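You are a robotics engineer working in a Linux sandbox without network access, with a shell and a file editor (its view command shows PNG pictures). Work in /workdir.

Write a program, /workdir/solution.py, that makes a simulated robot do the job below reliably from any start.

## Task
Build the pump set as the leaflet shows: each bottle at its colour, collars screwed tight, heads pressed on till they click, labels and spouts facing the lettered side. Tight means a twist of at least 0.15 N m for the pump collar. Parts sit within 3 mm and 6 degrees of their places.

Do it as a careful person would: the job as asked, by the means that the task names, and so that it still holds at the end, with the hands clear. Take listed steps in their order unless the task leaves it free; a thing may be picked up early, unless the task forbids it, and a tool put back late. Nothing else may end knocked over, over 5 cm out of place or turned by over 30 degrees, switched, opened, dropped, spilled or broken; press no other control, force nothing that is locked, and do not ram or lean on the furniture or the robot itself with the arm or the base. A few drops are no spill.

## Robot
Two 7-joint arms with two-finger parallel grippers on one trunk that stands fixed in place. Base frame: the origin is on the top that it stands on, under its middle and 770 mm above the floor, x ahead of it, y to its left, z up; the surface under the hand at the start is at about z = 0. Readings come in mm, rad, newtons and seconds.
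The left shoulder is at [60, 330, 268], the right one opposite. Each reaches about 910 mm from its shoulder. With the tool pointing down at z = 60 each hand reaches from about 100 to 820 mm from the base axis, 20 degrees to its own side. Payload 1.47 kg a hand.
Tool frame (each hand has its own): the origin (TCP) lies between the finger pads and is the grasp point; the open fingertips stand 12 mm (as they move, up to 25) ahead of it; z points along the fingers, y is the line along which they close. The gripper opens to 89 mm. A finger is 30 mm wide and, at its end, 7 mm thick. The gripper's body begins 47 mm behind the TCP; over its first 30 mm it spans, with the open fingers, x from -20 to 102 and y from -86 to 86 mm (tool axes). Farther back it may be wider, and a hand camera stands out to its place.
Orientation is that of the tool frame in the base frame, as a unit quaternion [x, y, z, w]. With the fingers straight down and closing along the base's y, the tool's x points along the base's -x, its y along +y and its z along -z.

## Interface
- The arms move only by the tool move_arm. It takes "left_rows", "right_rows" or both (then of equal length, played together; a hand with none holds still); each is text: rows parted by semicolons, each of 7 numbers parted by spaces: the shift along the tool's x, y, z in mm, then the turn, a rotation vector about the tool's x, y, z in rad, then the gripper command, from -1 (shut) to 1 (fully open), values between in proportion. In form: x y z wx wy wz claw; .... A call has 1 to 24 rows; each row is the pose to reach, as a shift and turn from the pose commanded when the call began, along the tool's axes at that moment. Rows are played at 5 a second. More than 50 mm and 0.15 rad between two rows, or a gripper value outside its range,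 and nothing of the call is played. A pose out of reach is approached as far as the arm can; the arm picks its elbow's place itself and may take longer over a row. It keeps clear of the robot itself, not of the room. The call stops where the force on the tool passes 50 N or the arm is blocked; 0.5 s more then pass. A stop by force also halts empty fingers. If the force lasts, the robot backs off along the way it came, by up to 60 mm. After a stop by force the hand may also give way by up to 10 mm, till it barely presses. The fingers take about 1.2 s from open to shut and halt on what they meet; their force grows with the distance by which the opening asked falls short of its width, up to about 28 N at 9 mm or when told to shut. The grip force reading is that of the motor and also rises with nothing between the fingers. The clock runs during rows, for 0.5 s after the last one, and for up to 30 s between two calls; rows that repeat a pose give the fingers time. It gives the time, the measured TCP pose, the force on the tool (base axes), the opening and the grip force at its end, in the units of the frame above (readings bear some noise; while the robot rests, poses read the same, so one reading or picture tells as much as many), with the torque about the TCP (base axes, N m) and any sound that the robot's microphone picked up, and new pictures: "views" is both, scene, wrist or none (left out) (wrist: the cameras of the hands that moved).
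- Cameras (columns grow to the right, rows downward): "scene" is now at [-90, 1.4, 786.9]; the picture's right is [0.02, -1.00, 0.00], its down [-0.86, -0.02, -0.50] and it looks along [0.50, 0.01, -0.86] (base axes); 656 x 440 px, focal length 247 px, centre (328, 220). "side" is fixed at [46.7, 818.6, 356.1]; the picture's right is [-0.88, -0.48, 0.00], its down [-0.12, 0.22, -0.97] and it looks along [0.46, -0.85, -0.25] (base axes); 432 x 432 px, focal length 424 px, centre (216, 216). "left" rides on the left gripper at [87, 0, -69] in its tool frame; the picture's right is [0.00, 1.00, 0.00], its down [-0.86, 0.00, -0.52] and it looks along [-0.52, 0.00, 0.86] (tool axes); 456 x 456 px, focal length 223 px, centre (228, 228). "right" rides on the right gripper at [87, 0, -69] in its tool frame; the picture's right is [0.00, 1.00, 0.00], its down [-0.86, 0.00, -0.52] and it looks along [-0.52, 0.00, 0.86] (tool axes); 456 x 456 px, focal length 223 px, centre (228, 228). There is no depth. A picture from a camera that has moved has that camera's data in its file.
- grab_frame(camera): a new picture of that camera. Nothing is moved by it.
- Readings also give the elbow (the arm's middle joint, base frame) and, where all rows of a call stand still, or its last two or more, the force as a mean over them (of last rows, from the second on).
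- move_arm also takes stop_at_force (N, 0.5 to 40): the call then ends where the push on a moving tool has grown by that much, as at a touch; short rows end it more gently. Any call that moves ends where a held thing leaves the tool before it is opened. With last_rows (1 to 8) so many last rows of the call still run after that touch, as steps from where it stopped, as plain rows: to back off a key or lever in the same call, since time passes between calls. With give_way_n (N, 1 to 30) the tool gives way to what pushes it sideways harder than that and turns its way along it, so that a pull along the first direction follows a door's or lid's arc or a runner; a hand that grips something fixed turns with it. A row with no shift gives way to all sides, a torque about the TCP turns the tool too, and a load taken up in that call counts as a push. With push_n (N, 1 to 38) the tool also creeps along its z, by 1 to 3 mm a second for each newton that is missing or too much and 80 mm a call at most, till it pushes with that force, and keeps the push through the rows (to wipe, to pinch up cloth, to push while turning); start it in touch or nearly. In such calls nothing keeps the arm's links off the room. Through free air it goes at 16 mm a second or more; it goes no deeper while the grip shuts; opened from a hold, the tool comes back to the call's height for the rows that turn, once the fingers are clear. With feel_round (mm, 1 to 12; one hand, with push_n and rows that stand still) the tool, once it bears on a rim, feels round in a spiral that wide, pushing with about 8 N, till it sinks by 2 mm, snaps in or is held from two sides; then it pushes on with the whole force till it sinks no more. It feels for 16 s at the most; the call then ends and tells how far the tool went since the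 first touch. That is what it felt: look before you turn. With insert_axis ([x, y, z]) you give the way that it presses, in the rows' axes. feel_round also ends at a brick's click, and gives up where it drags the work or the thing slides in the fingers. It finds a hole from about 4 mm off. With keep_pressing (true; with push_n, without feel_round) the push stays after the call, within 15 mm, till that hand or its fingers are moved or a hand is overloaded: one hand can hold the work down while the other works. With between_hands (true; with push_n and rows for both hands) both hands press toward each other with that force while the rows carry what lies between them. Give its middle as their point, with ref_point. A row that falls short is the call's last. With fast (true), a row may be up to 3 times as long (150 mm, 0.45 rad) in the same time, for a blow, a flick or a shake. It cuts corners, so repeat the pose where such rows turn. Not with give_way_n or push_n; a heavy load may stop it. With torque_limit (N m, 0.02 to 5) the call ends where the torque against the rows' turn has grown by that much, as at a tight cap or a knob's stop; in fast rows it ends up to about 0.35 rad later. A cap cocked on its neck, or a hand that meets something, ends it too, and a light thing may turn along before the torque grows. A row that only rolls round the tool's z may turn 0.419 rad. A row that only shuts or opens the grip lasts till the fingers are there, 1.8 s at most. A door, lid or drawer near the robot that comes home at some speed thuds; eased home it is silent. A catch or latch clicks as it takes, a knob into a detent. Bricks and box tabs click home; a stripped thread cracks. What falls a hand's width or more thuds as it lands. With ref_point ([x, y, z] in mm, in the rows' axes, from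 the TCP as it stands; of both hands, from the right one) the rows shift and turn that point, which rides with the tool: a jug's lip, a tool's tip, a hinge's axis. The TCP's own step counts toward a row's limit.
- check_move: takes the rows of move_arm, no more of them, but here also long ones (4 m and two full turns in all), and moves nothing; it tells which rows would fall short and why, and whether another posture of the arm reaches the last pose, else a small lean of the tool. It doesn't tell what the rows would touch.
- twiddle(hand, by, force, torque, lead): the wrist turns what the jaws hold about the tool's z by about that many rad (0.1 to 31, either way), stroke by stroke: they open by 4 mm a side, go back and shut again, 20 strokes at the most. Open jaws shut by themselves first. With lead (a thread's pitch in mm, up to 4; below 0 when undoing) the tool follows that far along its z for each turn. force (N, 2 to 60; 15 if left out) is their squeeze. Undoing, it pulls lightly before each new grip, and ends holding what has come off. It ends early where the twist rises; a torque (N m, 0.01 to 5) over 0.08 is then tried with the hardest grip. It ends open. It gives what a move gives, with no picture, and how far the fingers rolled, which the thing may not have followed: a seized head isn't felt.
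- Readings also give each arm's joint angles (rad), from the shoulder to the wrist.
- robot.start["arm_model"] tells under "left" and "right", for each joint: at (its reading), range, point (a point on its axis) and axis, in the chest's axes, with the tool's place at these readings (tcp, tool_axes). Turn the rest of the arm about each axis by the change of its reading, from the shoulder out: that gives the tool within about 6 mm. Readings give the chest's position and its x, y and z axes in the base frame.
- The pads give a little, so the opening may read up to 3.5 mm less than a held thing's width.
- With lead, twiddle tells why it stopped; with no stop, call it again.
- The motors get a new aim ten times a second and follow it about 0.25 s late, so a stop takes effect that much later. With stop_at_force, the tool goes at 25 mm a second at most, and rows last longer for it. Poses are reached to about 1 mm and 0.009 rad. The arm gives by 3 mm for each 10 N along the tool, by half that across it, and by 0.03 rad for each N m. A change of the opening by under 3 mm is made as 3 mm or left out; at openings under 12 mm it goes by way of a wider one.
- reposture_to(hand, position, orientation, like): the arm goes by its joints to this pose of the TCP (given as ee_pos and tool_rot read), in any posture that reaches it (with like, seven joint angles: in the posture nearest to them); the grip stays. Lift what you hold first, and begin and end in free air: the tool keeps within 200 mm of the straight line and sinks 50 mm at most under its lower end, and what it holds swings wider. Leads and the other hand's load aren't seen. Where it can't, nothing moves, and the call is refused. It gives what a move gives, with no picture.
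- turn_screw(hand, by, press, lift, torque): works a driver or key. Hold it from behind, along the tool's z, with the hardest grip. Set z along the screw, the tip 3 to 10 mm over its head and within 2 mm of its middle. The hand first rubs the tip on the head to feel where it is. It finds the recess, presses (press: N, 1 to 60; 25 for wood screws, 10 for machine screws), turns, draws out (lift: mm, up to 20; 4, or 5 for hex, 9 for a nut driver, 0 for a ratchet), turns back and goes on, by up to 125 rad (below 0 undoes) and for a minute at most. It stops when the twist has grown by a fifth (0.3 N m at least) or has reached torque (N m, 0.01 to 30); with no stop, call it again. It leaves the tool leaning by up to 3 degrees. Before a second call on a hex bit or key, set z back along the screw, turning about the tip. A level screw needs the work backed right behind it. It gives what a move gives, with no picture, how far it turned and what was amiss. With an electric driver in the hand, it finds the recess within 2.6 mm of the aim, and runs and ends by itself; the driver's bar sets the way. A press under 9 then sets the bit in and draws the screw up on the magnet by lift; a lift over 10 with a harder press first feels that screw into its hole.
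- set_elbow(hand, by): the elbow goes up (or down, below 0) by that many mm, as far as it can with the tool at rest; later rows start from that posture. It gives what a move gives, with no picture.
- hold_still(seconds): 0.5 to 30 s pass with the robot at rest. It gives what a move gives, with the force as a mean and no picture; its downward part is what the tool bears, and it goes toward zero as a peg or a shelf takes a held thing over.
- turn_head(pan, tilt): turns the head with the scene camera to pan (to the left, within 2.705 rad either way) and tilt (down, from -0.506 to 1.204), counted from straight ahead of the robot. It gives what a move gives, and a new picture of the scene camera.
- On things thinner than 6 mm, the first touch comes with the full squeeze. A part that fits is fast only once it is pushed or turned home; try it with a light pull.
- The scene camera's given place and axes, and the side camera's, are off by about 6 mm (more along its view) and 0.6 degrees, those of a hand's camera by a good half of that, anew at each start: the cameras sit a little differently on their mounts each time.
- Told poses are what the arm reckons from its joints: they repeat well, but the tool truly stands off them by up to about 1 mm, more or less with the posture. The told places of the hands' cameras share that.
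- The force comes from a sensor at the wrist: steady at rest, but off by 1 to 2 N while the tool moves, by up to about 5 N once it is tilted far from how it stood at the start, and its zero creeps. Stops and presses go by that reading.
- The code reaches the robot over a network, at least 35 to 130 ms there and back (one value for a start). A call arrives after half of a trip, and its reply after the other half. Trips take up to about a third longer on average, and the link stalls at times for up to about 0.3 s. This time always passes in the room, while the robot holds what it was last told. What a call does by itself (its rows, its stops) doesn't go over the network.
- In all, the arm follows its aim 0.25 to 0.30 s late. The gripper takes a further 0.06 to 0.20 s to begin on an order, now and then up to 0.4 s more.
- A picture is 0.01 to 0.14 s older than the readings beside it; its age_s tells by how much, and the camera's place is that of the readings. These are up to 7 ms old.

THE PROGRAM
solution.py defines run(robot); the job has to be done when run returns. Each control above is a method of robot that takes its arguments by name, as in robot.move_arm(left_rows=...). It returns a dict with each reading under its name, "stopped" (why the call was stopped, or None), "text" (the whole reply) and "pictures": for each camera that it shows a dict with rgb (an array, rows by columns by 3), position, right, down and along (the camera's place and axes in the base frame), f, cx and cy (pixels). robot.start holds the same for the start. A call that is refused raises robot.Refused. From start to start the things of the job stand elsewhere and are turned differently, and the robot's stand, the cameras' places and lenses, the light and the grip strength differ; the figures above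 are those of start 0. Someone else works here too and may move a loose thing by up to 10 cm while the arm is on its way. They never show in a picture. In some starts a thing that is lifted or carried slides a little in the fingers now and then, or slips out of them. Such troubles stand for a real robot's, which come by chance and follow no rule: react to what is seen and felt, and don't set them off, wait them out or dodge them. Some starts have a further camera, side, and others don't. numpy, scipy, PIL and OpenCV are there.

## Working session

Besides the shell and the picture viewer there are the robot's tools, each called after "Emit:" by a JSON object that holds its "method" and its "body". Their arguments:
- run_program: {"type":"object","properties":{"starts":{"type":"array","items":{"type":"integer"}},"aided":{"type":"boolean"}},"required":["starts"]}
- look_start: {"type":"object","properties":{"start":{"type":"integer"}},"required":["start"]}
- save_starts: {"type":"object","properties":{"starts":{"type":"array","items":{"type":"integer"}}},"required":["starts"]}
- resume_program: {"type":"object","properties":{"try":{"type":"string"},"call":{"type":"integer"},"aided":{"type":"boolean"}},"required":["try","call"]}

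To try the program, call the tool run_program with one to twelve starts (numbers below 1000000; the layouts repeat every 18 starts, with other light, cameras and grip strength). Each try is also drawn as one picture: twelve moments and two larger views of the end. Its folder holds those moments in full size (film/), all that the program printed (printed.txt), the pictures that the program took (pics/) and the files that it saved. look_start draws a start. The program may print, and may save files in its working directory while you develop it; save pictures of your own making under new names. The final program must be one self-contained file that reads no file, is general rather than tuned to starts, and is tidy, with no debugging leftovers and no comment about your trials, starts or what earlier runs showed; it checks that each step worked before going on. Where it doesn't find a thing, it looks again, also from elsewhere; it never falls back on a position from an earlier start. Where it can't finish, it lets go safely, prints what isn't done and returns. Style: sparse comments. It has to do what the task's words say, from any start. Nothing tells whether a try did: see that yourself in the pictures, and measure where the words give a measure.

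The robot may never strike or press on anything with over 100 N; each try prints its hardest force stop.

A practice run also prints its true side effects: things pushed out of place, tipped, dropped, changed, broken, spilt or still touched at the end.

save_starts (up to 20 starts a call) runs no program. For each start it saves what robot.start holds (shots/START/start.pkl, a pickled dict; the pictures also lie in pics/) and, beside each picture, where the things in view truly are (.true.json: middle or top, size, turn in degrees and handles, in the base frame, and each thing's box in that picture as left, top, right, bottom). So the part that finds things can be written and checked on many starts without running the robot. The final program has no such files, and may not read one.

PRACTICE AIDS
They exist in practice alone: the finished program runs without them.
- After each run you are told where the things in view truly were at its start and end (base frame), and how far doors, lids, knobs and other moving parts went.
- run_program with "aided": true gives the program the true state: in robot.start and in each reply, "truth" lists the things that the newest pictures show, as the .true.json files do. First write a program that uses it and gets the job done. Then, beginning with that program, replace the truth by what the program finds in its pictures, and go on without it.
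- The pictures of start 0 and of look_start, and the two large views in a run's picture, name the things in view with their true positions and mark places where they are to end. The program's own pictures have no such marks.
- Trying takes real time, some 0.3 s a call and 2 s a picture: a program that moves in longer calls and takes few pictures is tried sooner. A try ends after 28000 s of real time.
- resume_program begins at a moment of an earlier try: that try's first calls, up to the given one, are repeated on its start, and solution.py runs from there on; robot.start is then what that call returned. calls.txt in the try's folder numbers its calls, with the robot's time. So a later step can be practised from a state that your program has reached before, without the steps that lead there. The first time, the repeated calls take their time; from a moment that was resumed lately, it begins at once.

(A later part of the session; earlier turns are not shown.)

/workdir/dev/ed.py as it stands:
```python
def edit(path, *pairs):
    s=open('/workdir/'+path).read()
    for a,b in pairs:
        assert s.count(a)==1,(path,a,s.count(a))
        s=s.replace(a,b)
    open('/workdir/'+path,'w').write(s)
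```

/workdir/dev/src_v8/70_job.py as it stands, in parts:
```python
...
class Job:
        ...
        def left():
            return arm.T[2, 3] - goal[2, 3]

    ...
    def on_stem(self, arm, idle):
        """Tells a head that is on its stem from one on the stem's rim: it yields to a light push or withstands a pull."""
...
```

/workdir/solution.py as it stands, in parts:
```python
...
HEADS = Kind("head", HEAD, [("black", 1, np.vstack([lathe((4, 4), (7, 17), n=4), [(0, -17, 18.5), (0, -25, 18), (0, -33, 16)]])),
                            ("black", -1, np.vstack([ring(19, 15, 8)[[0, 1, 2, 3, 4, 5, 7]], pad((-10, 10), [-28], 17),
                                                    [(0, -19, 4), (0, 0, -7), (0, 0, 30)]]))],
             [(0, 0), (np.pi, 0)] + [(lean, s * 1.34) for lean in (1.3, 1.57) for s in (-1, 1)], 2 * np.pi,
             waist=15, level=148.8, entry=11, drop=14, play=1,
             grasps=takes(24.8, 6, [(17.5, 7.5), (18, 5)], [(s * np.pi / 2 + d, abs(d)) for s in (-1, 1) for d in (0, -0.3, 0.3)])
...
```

```bash
cd /workdir; for r in runs/052_start11[6789] runs/052_start12* runs/050_start11[0-5]; do echo "== $r"; awk '/^== call.*fit_head/{f=1} /^== call.*point_spout/{f=0} f' $r/log.txt | grep -E "^== |lower|on_stem|press<insert|!!" | cut -c1-170 | head -44; done | head -230
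```

```text
== runs/052_start116
== call 494 t 856 cpu 116 fit_head [0]
  #511 [878.5] r hold weigh<lower<insert<install<fit_hea p[425.4, 3.6, 204.5] w24.9 F[-0.6, 0.2, -0.2] {'seconds': 1} 
  #512 [880.2] r move lower<insert<install<fit_head p[425.5, 3.6, 191.0] w24.9 F[-0.4, -0.1, -1.4] {'stop_at_force': 4} stopped in row 5 (right hand): the force on the to
  #513 [881.0] r move press<insert<install<fit_head p[425.6, 3.4, 190.0] w24.9 F[-0.4, -0.2, -0.9]  
  #514 [881.8] r move press<insert<install<fit_head p[425.9, 3.9, 189.9] w24.9 F[-1.1, -0.2, 2.7]  
  #515 [882.6] r move press<insert<install<fit_head p[425.8, 3.9, 189.7] w24.9 F[-1.4, -0.2, 5.2]  
  #516 [883.4] r move press<insert<install<fit_head p[426.1, 4.0, 188.9] w24.9 F[-1.6, -1.0, 7.8]  
  #517 [884.3] r move press<insert<install<fit_head p[425.8, 4.1, 188.4] w24.9 F[-1.6, -1.2, 9.2]  
  #518 [885.1] r move press<insert<install<fit_head p[426.1, 4.1, 187.8] w24.9 F[-1.8, -0.9, 11.9]  
  #519 [885.9] r move press<insert<install<fit_head p[426.2, 4.2, 187.4] w24.9 F[-2.2, -1.2, 13.6]  
  #520 [886.7] r move press<insert<install<fit_head p[425.8, 4.0, 183.2] w24.9 F[-0.1, 0.3, 10.4]  heard: snap
  #521 [887.5] r move press<insert<install<fit_head p[425.7, 4.0, 183.2] w24.9 F[-0.2, -0.1, 12.2]  
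  #522 [889.1] r move press<insert<install<fit_head p[426.2, 3.5, 184.5] w24.9 F[-0.5, 0.1, -1.2]  
== call 525 t 893 cpu 120 fit_head [1]
  #541 [918.7] r hold weigh<lower<insert<install<fit_hea p[352.0, 1.5, 203.1] w24.9 F[-0.4, -0.2, 0.0] {'seconds': 1} 
  #542 [920.3] r move lower<insert<install<fit_head p[352.2, 1.1, 190.3] w24.9 F[-0.5, 0.0, -1.2] {'stop_at_force': 4} stopped in row 5 (right hand): the force on the too
  #543 [921.1] r move press<insert<install<fit_head p[352.1, 1.3, 189.5] w24.9 F[-0.4, 0.1, -0.7]  
  #544 [921.9] r move press<insert<install<fit_head p[352.4, 1.6, 189.5] w24.9 F[-0.9, -0.6, 3.3]  
  #545 [922.7] r move press<insert<install<fit_head p[353.0, 1.5, 189.0] w24.9 F[-1.3, -0.7, 5.9]  
  #546 [923.5] r move press<insert<install<fit_head p[352.1, 2.0, 188.4] w24.9 F[-1.6, -1.3, 8.2]  
  #547 [924.3] r move press<insert<install<fit_head p[352.4, 1.9, 188.0] w24.9 F[-1.9, -0.8, 9.9]  
  #548 [925.1] r move press<insert<install<fit_head p[353.1, 1.7, 187.7] w24.9 F[-2.2, -1.2, 11.5]  
  #549 [926.0] r move press<insert<install<fit_head p[352.8, 1.6, 186.8] w24.9 F[-2.8, -0.7, 14.0]  
  #550 [926.8] r move press<insert<install<fit_head p[352.3, 1.2, 182.7] w24.9 F[-1.3, 1.4, 9.9]  heard: snap
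  #551 [927.6] r move press<insert<install<fit_head p[352.3, 1.3, 182.6] w24.9 F[-1.5, 0.9, 12.9]  
  #552 [928.4] r move press<insert<install<fit_head p[352.2, 1.2, 182.9] w24.9 F[-0.2, 0.0, -1.2]  
== call 555 t 931 cpu 127 fit_head [2]
  #578 [965.1] r hold weigh<lower<insert<install<fit_hea p[277.6, 0.3, 204.1] w24.9 F[-0.8, -0.1, -0.2] {'seconds': 1} 
  #579 [966.7] r move lower<insert<install<fit_head p[278.0, 0.6, 191.0] w24.9 F[-0.5, 0.0, -1.4] {'stop_at_force': 4} stopped in row 5 (right hand): the force on the too
  #580 [967.5] r move press<insert<install<fit_head p[277.8, 0.3, 190.1] w24.9 F[-0.7, 0.0, -0.8]  
  #581 [968.3] r move press<insert<install<fit_head p[278.0, 0.8, 190.1] w24.9 F[-1.1, -0.5, 3.2]  
  #582 [969.1] r move press<insert<install<fit_head p[278.6, 1.1, 190.0] w24.9 F[-1.5, -0.6, 6.2]  
  #583 [970.0] r move press<insert<install<fit_head p[278.0, 1.1, 189.1] w24.9 F[-1.8, -1.4, 8.6]  
  #584 [970.8] r move press<insert<install<fit_head p[278.0, 1.0, 188.7] w24.9 F[-2.2, -1.0, 10.4]  
  #585 [971.6] r move press<insert<install<fit_head p[278.4, 1.3, 188.2] w24.9 F[-2.7, -1.9, 12.9]  
  #586 [972.5] r move press<insert<install<fit_head p[278.5, 0.8, 184.1] w24.9 F[-2.3, 0.3, 8.6]  heard: snap
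  #587 [973.3] r move press<insert<install<fit_head p[278.2, 1.1, 183.8] w24.9 F[-1.4, -1.0, 12.0]  
  #588 [974.2] r move press<insert<install<fit_head p[277.5, 0.4, 184.3] w24.9 F[-0.5, 0.1, -1.3]  
== runs/052_start117
== call 482 t 854 cpu 187 fit_head [0]
!! Setback ('the head sits crooked in the fingers',) check_load<insert<install<fit_head
  #557 [976.1] r hold weigh<lower<insert<install<fit_hea p[200.4, -474.8, 369.8] w26.6 F[0.2, 0.6, 0.0] {'seconds': 1} 
  #558 [977.8] l move lower<insert<install<fit_head p[386.0, 25.1, 190.1] w24.8 F[-0.3, -0.7, -0.2] {'stop_at_force': 4} stopped in row 5 (left hand): the force on the to
  #559 [978.6] l move press<insert<install<fit_head p[386.2, 24.9, 189.2] w24.8 F[-0.2, -0.4, 0.4]  
  #560 [979.4] l move press<insert<install<fit_head p[385.9, 25.1, 189.1] w24.8 F[-0.7, -0.1, 4.1]  
  #561 [980.2] l move press<insert<install<fit_head p[386.6, 24.4, 189.2] w24.8 F[-1.3, 0.2, 7.3]  
  #562 [981.1] l move press<insert<install<fit_head p[386.2, 24.7, 188.7] w24.8 F[-1.3, 0.6, 9.3]  
  #563 [982.0] l move press<insert<install<fit_head p[386.6, 24.7, 188.3] w24.8 F[-2.0, 0.5, 11.2]  
  #564 [982.8] l move press<insert<install<fit_head p[386.5, 24.6, 187.6] w24.8 F[-2.0, 1.0, 14.2]  
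  #565 [983.6] l move press<insert<install<fit_head p[386.0, 25.1, 183.4] w24.8 F[-1.3, -0.8, 9.6]  heard: snap
  #566 [984.4] l move press<insert<install<fit_head p[386.1, 24.8, 183.1] w24.8 F[-1.5, 0.6, 12.7]  
  #567 [986.0] l move press<insert<install<fit_head p[386.1, 25.2, 185.2] w24.8 F[0.1, -0.5, -0.2]  
== call 570 t 990 cpu 208 fit_head [1]
  #600 [1035.5] r hold weigh<lower<insert<install<fit_hea p[328.4, -22.5, 203.6] w24.8 F[-0.3, 0.9, 0.3] {'seconds': 1} 
  #601 [1037.0] r move lower<insert<install<fit_head p[327.8, -21.8, 191.1] w24.8 F[0.1, 0.7, -0.9] {'stop_at_force': 4} stopped in row 5 (right hand): the force on the t
  #602 [1037.9] r move press<on_stem<lower<insert<install p[328.1, -21.7, 189.1] w24.8 F[-0.2, 0.4, 0.3]  
  #603 [1038.7] r move press<on_stem<lower<insert<install p[328.0, -21.8, 189.1] w24.8 F[-0.3, 0.7, 0.5]  
  #604 [1039.5] r move press<insert<install<fit_head p[328.4, -21.4, 189.1] w24.8 F[-0.6, 0.1, 4.2]  
  #605 [1040.3] r move press<insert<install<fit_head p[328.6, -21.1, 189.1] w24.8 F[-1.4, 0.4, 7.1]  
  #606 [1041.1] r move press<insert<install<fit_head p[328.4, -21.6, 188.2] w24.8 F[-1.4, 0.0, 9.6]  
  #607 [1041.9] r move press<insert<install<fit_head p[328.5, -21.1, 187.8] w24.8 F[-1.5, -0.8, 11.6]  
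  #608 [1042.7] r move press<insert<install<fit_head p[328.4, -21.4, 187.3] w24.8 F[-1.7, -0.6, 13.7]  
  #609 [1043.5] r move press<insert<install<fit_head p[328.0, -22.0, 183.0] w24.8 F[-0.8, 1.3, 10.0]  heard: snap
  #610 [1044.3] r move press<insert<install<fit_head p[328.1, -21.7, 182.8] w24.8 F[-1.6, -0.1, 13.6]  
  #611 [1045.2] r move press<insert<install<fit_head p[327.9, -21.9, 182.9] w24.8 F[-0.1, 0.8, 1.0]  
== call 614 t 1048 cpu 215 fit_head [2]
  #662 [1127.5] r hold weigh<lower<insert<install<fit_hea p[199.8, -475.3, 370.1] w26.6 F[0.1, 0.8, 0.6] {'seconds': 1} 
  #663 [1129.1] l move lower<insert<install<fit_head p[271.3, -67.8, 193.3] w24.5 F[-0.7, -0.2, 1.7] {'stop_at_force': 4} stopped in row 5 (left hand): the force on the t
  #664 [1129.9] l move press<on_stem<lower<insert<install p[271.6, -68.2, 193.1] w24.5 F[-0.9, 0.4, 4.4]  
  #665 [1130.7] l move press<on_stem<lower<insert<install p[271.4, -68.3, 192.7] w24.5 F[-0.5, 0.8, 5.4]  
  #666 [1131.5] l move press<on_stem<lower<insert<install p[271.1, -67.8, 190.8] w24.5 F[-0.5, 0.7, 6.8]  
  #667 [1132.3] l move press<on_stem<lower<insert<install p[270.9, -68.1, 190.9] w24.5 F[-0.1, -0.4, 2.0]  
  #668 [1133.1] l move press<insert<install<fit_head p[271.3, -68.1, 190.9] w24.5 F[-0.5, 0.6, 4.5]  
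  #669 [1134.0] l move press<insert<install<fit_head p[271.3, -68.3, 190.7] w24.5 F[-0.5, 1.3, 7.3]  
  #670 [1134.8] l move press<insert<install<fit_head p[271.5, -68.9, 190.1] w24.5 F[-0.7, 2.0, 9.7]  
  #671 [1135.6] l move press<insert<install<fit_head p[271.3, -68.9, 189.7] w24.5 F[-0.5, 1.8, 11.2]  
  #672 [1136.4] l move press<insert<install<fit_head p[271.3, -68.6, 189.1] w24.5 F[-1.0, 1.8, 13.8]  
  #673 [1137.2] l move press<insert<install<fit_head p[271.3, -68.6, 188.6] w24.5 F[-1.5, 2.2, 15.7]  
  #674 [1138.0] l move press<insert<install<fit_head p[269.9, -67.9, 184.1] w24.5 F[-0.9, 1.3, 11.4]  heard: snap
  #675 [1138.8] l move press<insert<install<fit_head p[270.7, -68.2, 184.1] w24.5 F[-2.1, 1.1, 15.0]  
  #676 [1139.6] l move press<insert<install<fit_head p[270.7, -68.3, 184.2] w24.5 F[-1.2, -0.6, 1.6]  
== runs/052_start118
== call 428 t 765 cpu 165 fit_head [0]
  #445 [790.6] r hold weigh<lower<insert<install<fit_hea p[200.6, -475.1, 370.3] w45.1 F[0.3, 0.1, 0.4] {'seconds': 1} 
  #446 [792.1] l move lower<insert<install<fit_head p[310.1, 33.7, 190.5] w24.8 F[0.6, -0.5, -1.0] {'stop_at_force': 4} stopped in row 5 (left hand): the force on the too
  #447 [793.0] l move press<on_stem<lower<insert<install p[309.7, 33.2, 188.9] w24.8 F[0.0, -0.3, -0.9]  
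  #448 [793.8] l move press<on_stem<lower<insert<install p[309.7, 33.3, 189.1] w24.8 F[0.0, -0.4, -0.9]  
  #449 [794.6] l move press<insert<install<fit_head p[308.9, 32.7, 188.5] w24.8 F[0.0, -0.8, 2.0]  
  #450 [795.5] l move press<insert<install<fit_head p[309.9, 32.9, 188.7] w24.8 F[-1.2, -1.1, 6.1]  
  #451 [796.3] l move press<insert<install<fit_head p[310.4, 32.4, 188.4] w24.8 F[-1.5, -0.6, 8.9]  
  #452 [797.1] l move press<insert<install<fit_head p[309.9, 32.2, 187.9] w24.8 F[-1.7, -0.2, 11.5]  
  #453 [798.0] l move press<insert<install<fit_head p[309.5, 32.7, 187.4] w24.8 F[-1.5, -0.9, 13.2]  
  #454 [798.8] l move press<insert<install<fit_head p[309.6, 34.1, 183.4] w24.8 F[-0.4, -1.8, 8.6]  heard: snap
  #455 [799.6] l move press<insert<install<fit_head p[309.7, 33.1, 182.8] w24.8 F[-1.6, -0.5, 12.2]  
  #456 [801.3] l move press<insert<install<fit_head p[309.4, 33.3, 183.5] w24.8 F[0.3, -0.5, -1.0]  
== call 459 t 805 cpu 168 fit_head [1]
  #517 [895.6] r hold weigh<lower<insert<install<fit_hea p[200.6, -475.4, 370.3] w27.5 F[0.3, 0.3, 0.1] {'seconds': 1} 
  #518 [897.2] l move lower<insert<install<fit_head p[338.9, 101.2, 191.3] w24.4 F[0.4, -0.4, 0.4] {'stop_at_force': 4} stopped in row 5 (left hand): the force on the too
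  #519 [898.0] l move press<on_stem<lower<insert<install p[339.0, 101.4, 189.9] w24.4 F[0.3, -0.4, 0.4]  
  #520 [898.9] l move press<on_stem<lower<insert<install p[339.0, 101.4, 189.9] w24.4 F[0.2, -0.3, 0.3]  
  #521 [899.7] l move press<insert<install<fit_head p[339.5, 102.1, 190.0] w24.4 F[0.6, -0.9, 2.6]  
  #522 [900.5] l move press<insert<install<fit_head p[339.0, 100.9, 189.8] w24.4 F[1.3, 0.7, 6.1]  
  #523 [901.4] l move press<insert<install<fit_head p[339.6, 101.4, 189.3] w24.4 F[0.6, 0.5, 8.6]  
  #524 [902.2] l move press<insert<install<fit_head p[339.7, 101.1, 188.8] w24.4 F[0.4, 1.2, 10.9]  
  #525 [903.0] l move press<insert<install<fit_head p[339.6, 100.8, 187.7] w24.4 F[0.0, 2.2, 13.5]  
  #526 [903.9] l move press<insert<install<fit_head p[339.4, 101.2, 184.1] w24.4 F[1.0, -0.1, 8.9]  heard: snap
  #527 [904.7] l move press<insert<install<fit_head p[339.4, 101.2, 183.8] w24.4 F[0.6, -0.2, 11.9]  
  #528 [906.4] l move press<insert<install<fit_head p[338.9, 101.3, 185.6] w24.4 F[0.3, -0.3, 0.3]  
== call 531 t 910 cpu 185 fit_head [2]
!! Surprise ('no head is in sight',) fetch<install<fit_head
!! Surprise ("the head wasn't taken",) take<pick<fetch<install<fit_head
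  #635 [1071.5] r hold weigh<lower<insert<install<fit_hea p[200.9, -475.3, 370.5] w88.8 F[0.2, 0.1, 0.3] {'seconds': 1} 
  #636 [1073.1] l move lower<insert<install<fit_head p[368.8, 169.3, 191.0] w24.4 F[0.4, -0.1, -0.5] {'stop_at_force': 4} stopped in row 5 (left hand): the force on the t
  #637 [1073.9] l move press<on_stem<lower<insert<install p[369.1, 169.6, 189.5] w24.4 F[0.4, -0.3, -0.6]  
  #638 [1074.8] l move press<on_stem<lower<insert<install p[369.0, 169.7, 189.2] w24.4 F[0.3, -0.2, -0.7]  
  #639 [1076.4] l move press<insert<install<fit_head p[369.4, 169.3, 188.8] w24.4 F[-0.3, 0.2, 4.2]  
  #640 [1077.3] l move press<insert<install<fit_head p[369.1, 169.5, 188.7] w24.4 F[-0.6, 0.1, 7.4]  
  #641 [1078.1] l move press<insert<install<fit_head p[369.3, 169.5, 188.4] w24.4 F[-1.1, 0.3, 10.0]  
  #642 [1078.9] l move press<insert<install<fit_head p[369.8, 169.3, 187.9] w24.4 F[-1.6, 0.7, 11.9]  
  #643 [1079.8] l move press<insert<install<fit_head p[369.6, 169.5, 187.3] w24.4 F[-1.8, 0.4, 13.3]  
  #644 [1080.6] l move press<insert<install<fit_head p[369.3, 169.7, 183.2] w24.4 F[-0.2, -0.5, 10.1]  heard: snap
  #645 [1081.4] l move press<insert<install<fit_head p[369.5, 169.3, 183.0] w24.4 F[-1.3, 1.4, 14.3]  
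  #646 [1082.3] l move press<insert<install<fit_head p[369.0, 169.4, 183.1] w23.9 F[0.8, -0.1, 1.0]  
== runs/052_start119
== call 396 t 714 cpu 114 fit_head [0]
!! Setback ('the head lies awkwardly',) install<fit_head
!! Setback ("the head can't be brought to its place as it is held",) insert<install<fit_head
!! Surprise ('the head slipped from the fingers',) swing<travel<go<insert<install<fit_head
  #568 [1006.5] r hold weigh<lower<insert<install<fit_hea p[200.1, -474.9, 370.2] w27.8 F[-0.4, 0.3, 0.2] {'seconds': 1} 
  #569 [1008.2] l move lower<insert<install<fit_head p[387.3, 110.4, 199.9] w25.2 F[-0.2, 0.2, 0.8] {'stop_at_force': 4} stopped in row 5 (left hand): the force on the to
  #570 [1009.0] l move press<insert<install<fit_head p[387.6, 110.3, 199.9] w25.2 F[-1.0, 0.3, 4.3]  
  #571 [1009.9] l move press<insert<install<fit_head p[387.7, 110.3, 199.9] w25.2 F[-1.6, 0.5, 7.6]  
  #572 [1010.7] l move press<insert<install<fit_head p[388.5, 110.3, 200.0] w25.2 F[-2.1, 0.6, 10.9]  
  #573 [1011.5] l move press<insert<install<fit_head p[388.0, 110.1, 199.6] w24.8 F[-1.6, 0.5, 13.6]  
  #574 [1012.4] l move press<insert<install<fit_head p[388.0, 110.3, 199.3] w24.8 F[-1.6, -1.2, 16.7]  
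  #575 [1013.2] l move press<insert<install<fit_head p[388.3, 110.2, 199.1] w24.8 F[-2.0, -1.2, 18.4]  
  #576 [1014.0] l move press<insert<install<fit_head p[388.3, 110.0, 198.0] w25.2 F[-1.0, -2.2, 19.4]  
  #577 [1014.9] l move press<insert<install<fit_head p[388.1, 109.5, 196.8] w25.2 F[-0.4, -2.9, 20.7]  
  #578 [1015.8] l move press<insert<install<fit_head p[388.0, 110.5, 196.2] w24.8 F[-0.1, -3.1, 22.9]  
  #579 [1016.6] l move press<insert<install<fit_head p[388.0, 110.6, 194.4] w24.8 F[0.1, -3.3, 21.7]  
  #580 [1017.4] l move press<insert<install<fit_head p[385.0, 111.2, 186.7] w24.4 F[0.8, -1.4, 13.0]  
  #581 [1018.3] l move press<insert<install<fit_head p[384.9, 111.0, 184.2] w24.4 F[1.1, -3.9, 18.6]  
!! Surprise ("the head isn't in its place",) check_seat<insert<install<fit_head
  #679 [1174.0] r hold weigh<lower<insert<install<fit_hea p[385.8, 112.5, 209.0] w24.8 F[-0.7, 0.5, 0.6] {'seconds': 1} 
  #680 [1175.7] r move lower<insert<install<fit_head p[385.5, 112.4, 195.4] w24.8 F[-0.9, 0.4, 0.5] {'stop_at_force': 4} stopped in row 5 (right hand): the force on the t
  #681 [1176.5] r move press<insert<install<fit_head p[386.0, 112.5, 194.1] w24.8 F[-0.8, 0.5, 0.6]  
  #682 [1177.3] r move press<insert<install<fit_head p[386.1, 112.8, 194.1] w24.8 F[-1.1, 0.1, 3.4]  
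  #683 [1178.2] r move press<insert<install<fit_head p[385.9, 112.4, 194.0] w24.8 F[-0.9, -0.2, 5.7]  
  #684 [1179.0] r move press<insert<install<fit_head p[385.7, 112.5, 193.4] w24.8 F[-1.1, -0.4, 7.8]  
  #685 [1179.9] r move press<insert<install<fit_head p[385.8, 112.8, 193.1] w24.8 F[-1.3, -0.9, 9.5]  
  #686 [1180.9] r move press<insert<install<fit_head p[385.7, 113.2, 192.8] w24.8 F[-1.1, -1.9, 12.0]  
  #687 [1181.7] r move press<insert<install<fit_head p[385.7, 113.0, 192.4] w24.8 F[-1.5, -1.8, 13.6]  
  #688 [1182.6] r move press<insert<install<fit_head p[385.4, 112.5, 187.6] w24.8 F[-0.5, -0.8, 10.3]  heard: snap
  #689 [1183.4] r move press<insert<install<fit_head p[385.4, 112.5, 187.6] w24.8 F[-0.7, -0.8, 12.0]  
  #690 [1184.3] r move press<insert<install<fit_head p[385.4, 112.5, 187.7] w24.8 F[-0.3, 0.7, 1.1]  
== call 693 t 1187 cpu 193 fit_head [1]
  #745 [1270.8] r hold weigh<lower<insert<install<fit_hea p[200.0, -474.9, 370.1] w26.6 F[-0.8, 1.0, 1.0] {'seconds': 1} 
  #746 [1272.4] l move lower<insert<install<fit_head p[313.2, 114.5, 192.6] w25.2 F[-0.2, 0.1, 0.5] {'stop_at_force': 4} stopped in row 5 (left hand): the force on the to
  #747 [1273.3] l move press<insert<install<fit_head p[313.6, 115.0, 190.6] w25.2 F[-0.5, 0.2, 0.6]  
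  #748 [1274.1] l move press<insert<install<fit_head p[314.0, 114.6, 190.7] w25.2 F[-1.0, 0.6, 4.3]  
  #749 [1275.0] l move press<insert<install<fit_head p[313.3, 113.9, 190.7] w25.2 F[-1.4, 1.5, 7.7]  
  #750 [1275.8] l move press<insert<install<fit_head p[313.4, 114.4, 190.4] w25.2 F[-1.7, 0.8, 9.0]  
  #751 [1276.6] l move press<insert<install<fit_head p[313.5, 114.1, 189.5] w25.2 F[-2.1, 1.7, 12.7]  
  #752 [1277.5] l move press<insert<install<fit_head p[313.2, 113.9, 189.0] w25.2 F[-2.1, 1.8, 14.4]  
  #753 [1278.3] l move press<insert<install<fit_head p[313.0, 114.4, 184.7] w25.2 F[-1.1, -0.4, 10.9]  heard: snap
  #754 [1279.1] l move press<insert<install<fit_head p[313.6, 114.6, 184.6] w25.2 F[-2.1, -0.4, 12.9]  
  #755 [1279.9] l move press<insert<install<fit_head p[313.4, 115.3, 184.9] w25.2 F[-0.5, -0.4, 2.1]  
== call 758 t 1283 cpu 208 fit_head [2]
== runs/052_start120
== call 386 t 671 cpu 75 fit_head [0]
  #410 [703.2] r hold weigh<lower<insert<install<fit_hea p[322.2, 193.7, 203.0] w24.8 F[-0.8, 0.6, 0.0] {'seconds': 1} 
  #411 [704.8] r move lower<insert<install<fit_head p[322.0, 194.3, 191.4] w24.8 F[-0.3, -0.2, 1.0] {'stop_at_force': 4} stopped in row 5 (right hand): the force on the t
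  #412 [705.6] r move press<on_stem<lower<insert<install p[322.1, 193.9, 191.3] w24.8 F[-0.5, -0.3, 3.6]  
  #413 [706.4] r move press<on_stem<lower<insert<install p[322.4, 194.5, 190.6] w24.8 F[-0.7, -0.5, 5.3]  
  #414 [707.2] r move press<on_stem<lower<insert<install p[321.9, 194.2, 189.3] w24.8 F[-0.6, -0.2, 5.4]  
  #415 [708.0] r move press<on_stem<lower<insert<install p[322.0, 193.0, 189.3] w24.8 F[0.0, 0.6, 0.8]  
  #416 [708.9] r move press<insert<install<fit_head p[321.9, 193.9, 189.4] w24.8 F[-0.9, 0.4, 3.3]  
  #417 [709.7] r move press<insert<install<fit_head p[322.0, 194.0, 189.3] w24.8 F[-1.1, 0.1, 5.9]  
  #418 [710.5] r move press<insert<install<fit_head p[322.2, 193.9, 188.6] w24.8 F[-1.1, 0.7, 7.5]  
  #419 [711.3] r move press<insert<install<fit_head p[322.3, 193.9, 188.3] w24.8 F[-1.4, 0.6, 9.0]  
  #420 [712.1] r move press<insert<install<fit_head p[321.9, 193.2, 188.0] w24.8 F[-0.8, 1.2, 11.2]  
  #421 [713.0] r move press<insert<install<fit_head p[321.9, 193.2, 187.6] w24.8 F[-0.7, 1.0, 12.7]  
  #422 [713.8] r move press<insert<install<fit_head p[321.8, 193.0, 183.0] w24.8 F[-0.3, 1.9, 9.2]  heard: snap
  #423 [714.6] r move press<insert<install<fit_head p[322.1, 193.2, 183.0] w24.8 F[-1.2, 1.3, 11.5]  
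  #424 [715.4] r move press<insert<install<fit_head p[322.2, 192.4, 183.0] w24.8 F[0.3, 0.7, 0.6]  
== call 427 t 718 cpu 79 fit_head [1]
  #443 [741.0] r hold weigh<lower<insert<install<fit_hea p[342.6, 122.3, 202.8] w24.8 F[0.0, 0.2, -0.1] {'seconds': 1} 
  #444 [742.6] r move lower<insert<install<fit_head p[343.0, 122.5, 190.4] w24.8 F[-0.1, 0.3, -1.2] {'stop_at_force': 4} stopped in row 5 (right hand): the force on the t
  #445 [743.4] r move press<on_stem<lower<insert<install p[342.8, 122.6, 190.0] w24.8 F[0.2, 0.3, -0.2]  
  #446 [744.2] r move press<on_stem<lower<insert<install p[343.0, 122.5, 189.9] w24.8 F[0.4, 0.5, 2.3]  
  #447 [745.1] r move press<on_stem<lower<insert<install p[343.1, 122.9, 189.5] w24.8 F[-0.4, -0.5, 5.5]  
  #448 [745.9] r move press<on_stem<lower<insert<install p[343.2, 123.0, 189.0] w24.8 F[-0.6, -0.9, 7.7]  
  #449 [746.7] r move press<on_stem<lower<insert<install p[342.2, 122.8, 189.1] w24.8 F[0.1, 0.5, -1.1]  
  #450 [747.5] r move press<insert<install<fit_head p[343.4, 123.0, 189.1] w24.8 F[0.0, 0.2, 1.5]  
  #451 [748.3] r move press<insert<install<fit_head p[343.1, 123.0, 189.1] w24.8 F[0.4, -0.6, 4.8]  
  #452 [749.1] r move press<insert<install<fit_head p[342.9, 123.5, 189.1] w24.8 F[0.8, -1.1, 7.4]  
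  #453 [750.0] r move press<insert<install<fit_head p[342.8, 123.5, 188.7] w24.8 F[0.6, -1.4, 9.2]  
  #454 [750.8] r move press<insert<install<fit_head p[342.7, 123.2, 188.2] w24.8 F[0.8, -1.4, 10.4]  
  #455 [751.6] r move press<insert<install<fit_head p[342.7, 123.0, 187.7] w24.8 F[1.1, -0.9, 12.4]  
  #456 [752.4] r move press<insert<install<fit_head p[342.6, 123.0, 187.2] w24.8 F[0.7, -1.4, 14.4]  
  #457 [753.2] r move press<insert<install<fit_head p[342.5, 122.8, 183.3] w24.8 F[1.3, -0.1, 11.9]  heard: snap
  #458 [754.0] r move press<insert<install<fit_head p[342.6, 122.9, 183.3] w24.8 F[0.8, -1.1, 15.2]  
  #459 [755.7] r move press<insert<install<fit_head p[341.9, 122.4, 185.1] w24.8 F[-0.4, 0.1, -1.1]  
== call 462 t 759 cpu 83 fit_head [2]
!! Setback ('the head lies awkwardly',) install<fit_head
  #537 [877.1] r hold weigh<lower<insert<install<fit_hea p[200.2, -475.0, 370.5] w27.6 F[0.0, 0.4, -0.2] {'seconds': 1} 
  #538 [878.7] l move lower<insert<install<fit_head p[361.8, 50.3, 197.2] w25.2 F[-0.1, 0.6, 0.1] {'stop_at_force': 4} stopped in row 5 (left hand): the force on the tool
  #539 [879.5] l move press<on_stem<lower<insert<install p[361.9, 50.4, 196.2] w25.2 F[-0.1, 0.5, 0.1]  
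  #540 [880.3] l move press<on_stem<lower<insert<install p[361.9, 49.8, 196.1] w25.2 F[-0.7, 1.0, 3.3]  
  #541 [881.1] l move press<on_stem<lower<insert<install p[361.9, 50.0, 196.5] w25.2 F[0.1, 0.5, 0.1]  
  #542 [881.9] l move press<insert<install<fit_head p[361.8, 49.8, 196.2] w25.2 F[-0.4, 0.7, 1.9]  
  #543 [882.8] l move press<insert<install<fit_head p[361.9, 49.7, 196.1] w25.2 F[-0.6, 1.3, 5.8]  
  #544 [883.6] l move press<insert<install<fit_head p[362.2, 49.5, 195.7] w25.2 F[-0.9, 1.6, 8.2]  
== runs/052_start121
== call 483 t 834 cpu 111 fit_head [0]
!! Surprise ("the head wasn't taken",) take<pick<fetch<install<fit_head
  #553 [948.0] r hold weigh<lower<insert<install<fit_hea p[200.7, -474.0, 369.7] w88.4 F[0.1, -0.2, 0.4] {'seconds': 1} 
  #554 [949.5] l move lower<insert<install<fit_head p[330.2, 232.1, 193.2] w24.0 F[-0.3, 0.9, -0.5] {'stop_at_force': 4} stopped in row 4 (left hand): the force on the to
  #555 [950.3] l move press<on_stem<lower<insert<install p[330.3, 231.7, 191.7] w24.0 F[-0.4, 0.5, 1.2]  
  #556 [951.1] l move press<on_stem<lower<insert<install p[330.2, 231.8, 191.7] w24.0 F[-0.5, 1.0, -0.1]  
  #557 [951.9] l move press<insert<install<fit_head p[330.6, 231.4, 190.8] w24.0 F[-1.0, 1.0, 2.9]  
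  #558 [952.7] l move press<insert<install<fit_head p[330.4, 231.4, 189.6] w24.0 F[-0.4, 1.2, 4.8]  
  #559 [953.6] l move press<insert<install<fit_head p[330.6, 231.5, 188.1] w24.0 F[-1.8, 0.1, 6.7]  
  #560 [954.4] l move press<insert<install<fit_head p[330.5, 231.3, 187.6] w24.0 F[-1.3, 1.1, 8.8]  
  #561 [955.2] l move press<insert<install<fit_head p[330.7, 231.5, 186.6] w24.0 F[-1.6, 0.5, 11.8]  
  #562 [956.1] l move press<insert<install<fit_head p[330.4, 231.8, 183.1] w24.0 F[-0.2, -0.4, 7.4]  heard: snap
  #563 [956.9] l move press<insert<install<fit_head p[330.3, 231.9, 182.5] w24.0 F[-0.5, -0.7, 10.1]  
  #564 [957.7] l move press<insert<install<fit_head p[330.3, 231.9, 182.6] w24.0 F[-0.3, 0.5, 0.2]  
== call 567 t 961 cpu 135 fit_head [1]
```

```bash
cd /workdir/dev; python3 -c "
from ed import edit
edit('src/70_job.py', ('(kind is not HEADS or left() < kind.drop / 2 or self.on_stem(arm, idle))', '(kind is not HEADS or self.on_stem(arm, idle))'))"
cd /workdir; grep -n "on_stem" src/70_job.py; ./mk.sh; cp -r src dev/src_v9; grep -c FAULTS solution.py; grep -n "open(\|pickle\|import " solution.py
```

```text
376:        if left() < kind.drop and (kind is not HEADS or self.on_stem(arm, idle)):
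388:    def on_stem(self, arm, idle):
1982 solution.py
0
5:import collections
6:import contextlib
7:import functools
8:import itertools
9:import re
11:import cv2
12:import numpy as np
13:from scipy.linalg import block_diag
14:from scipy.spatial import ConvexHull
15:from scipy.spatial.transform import Rotation
```

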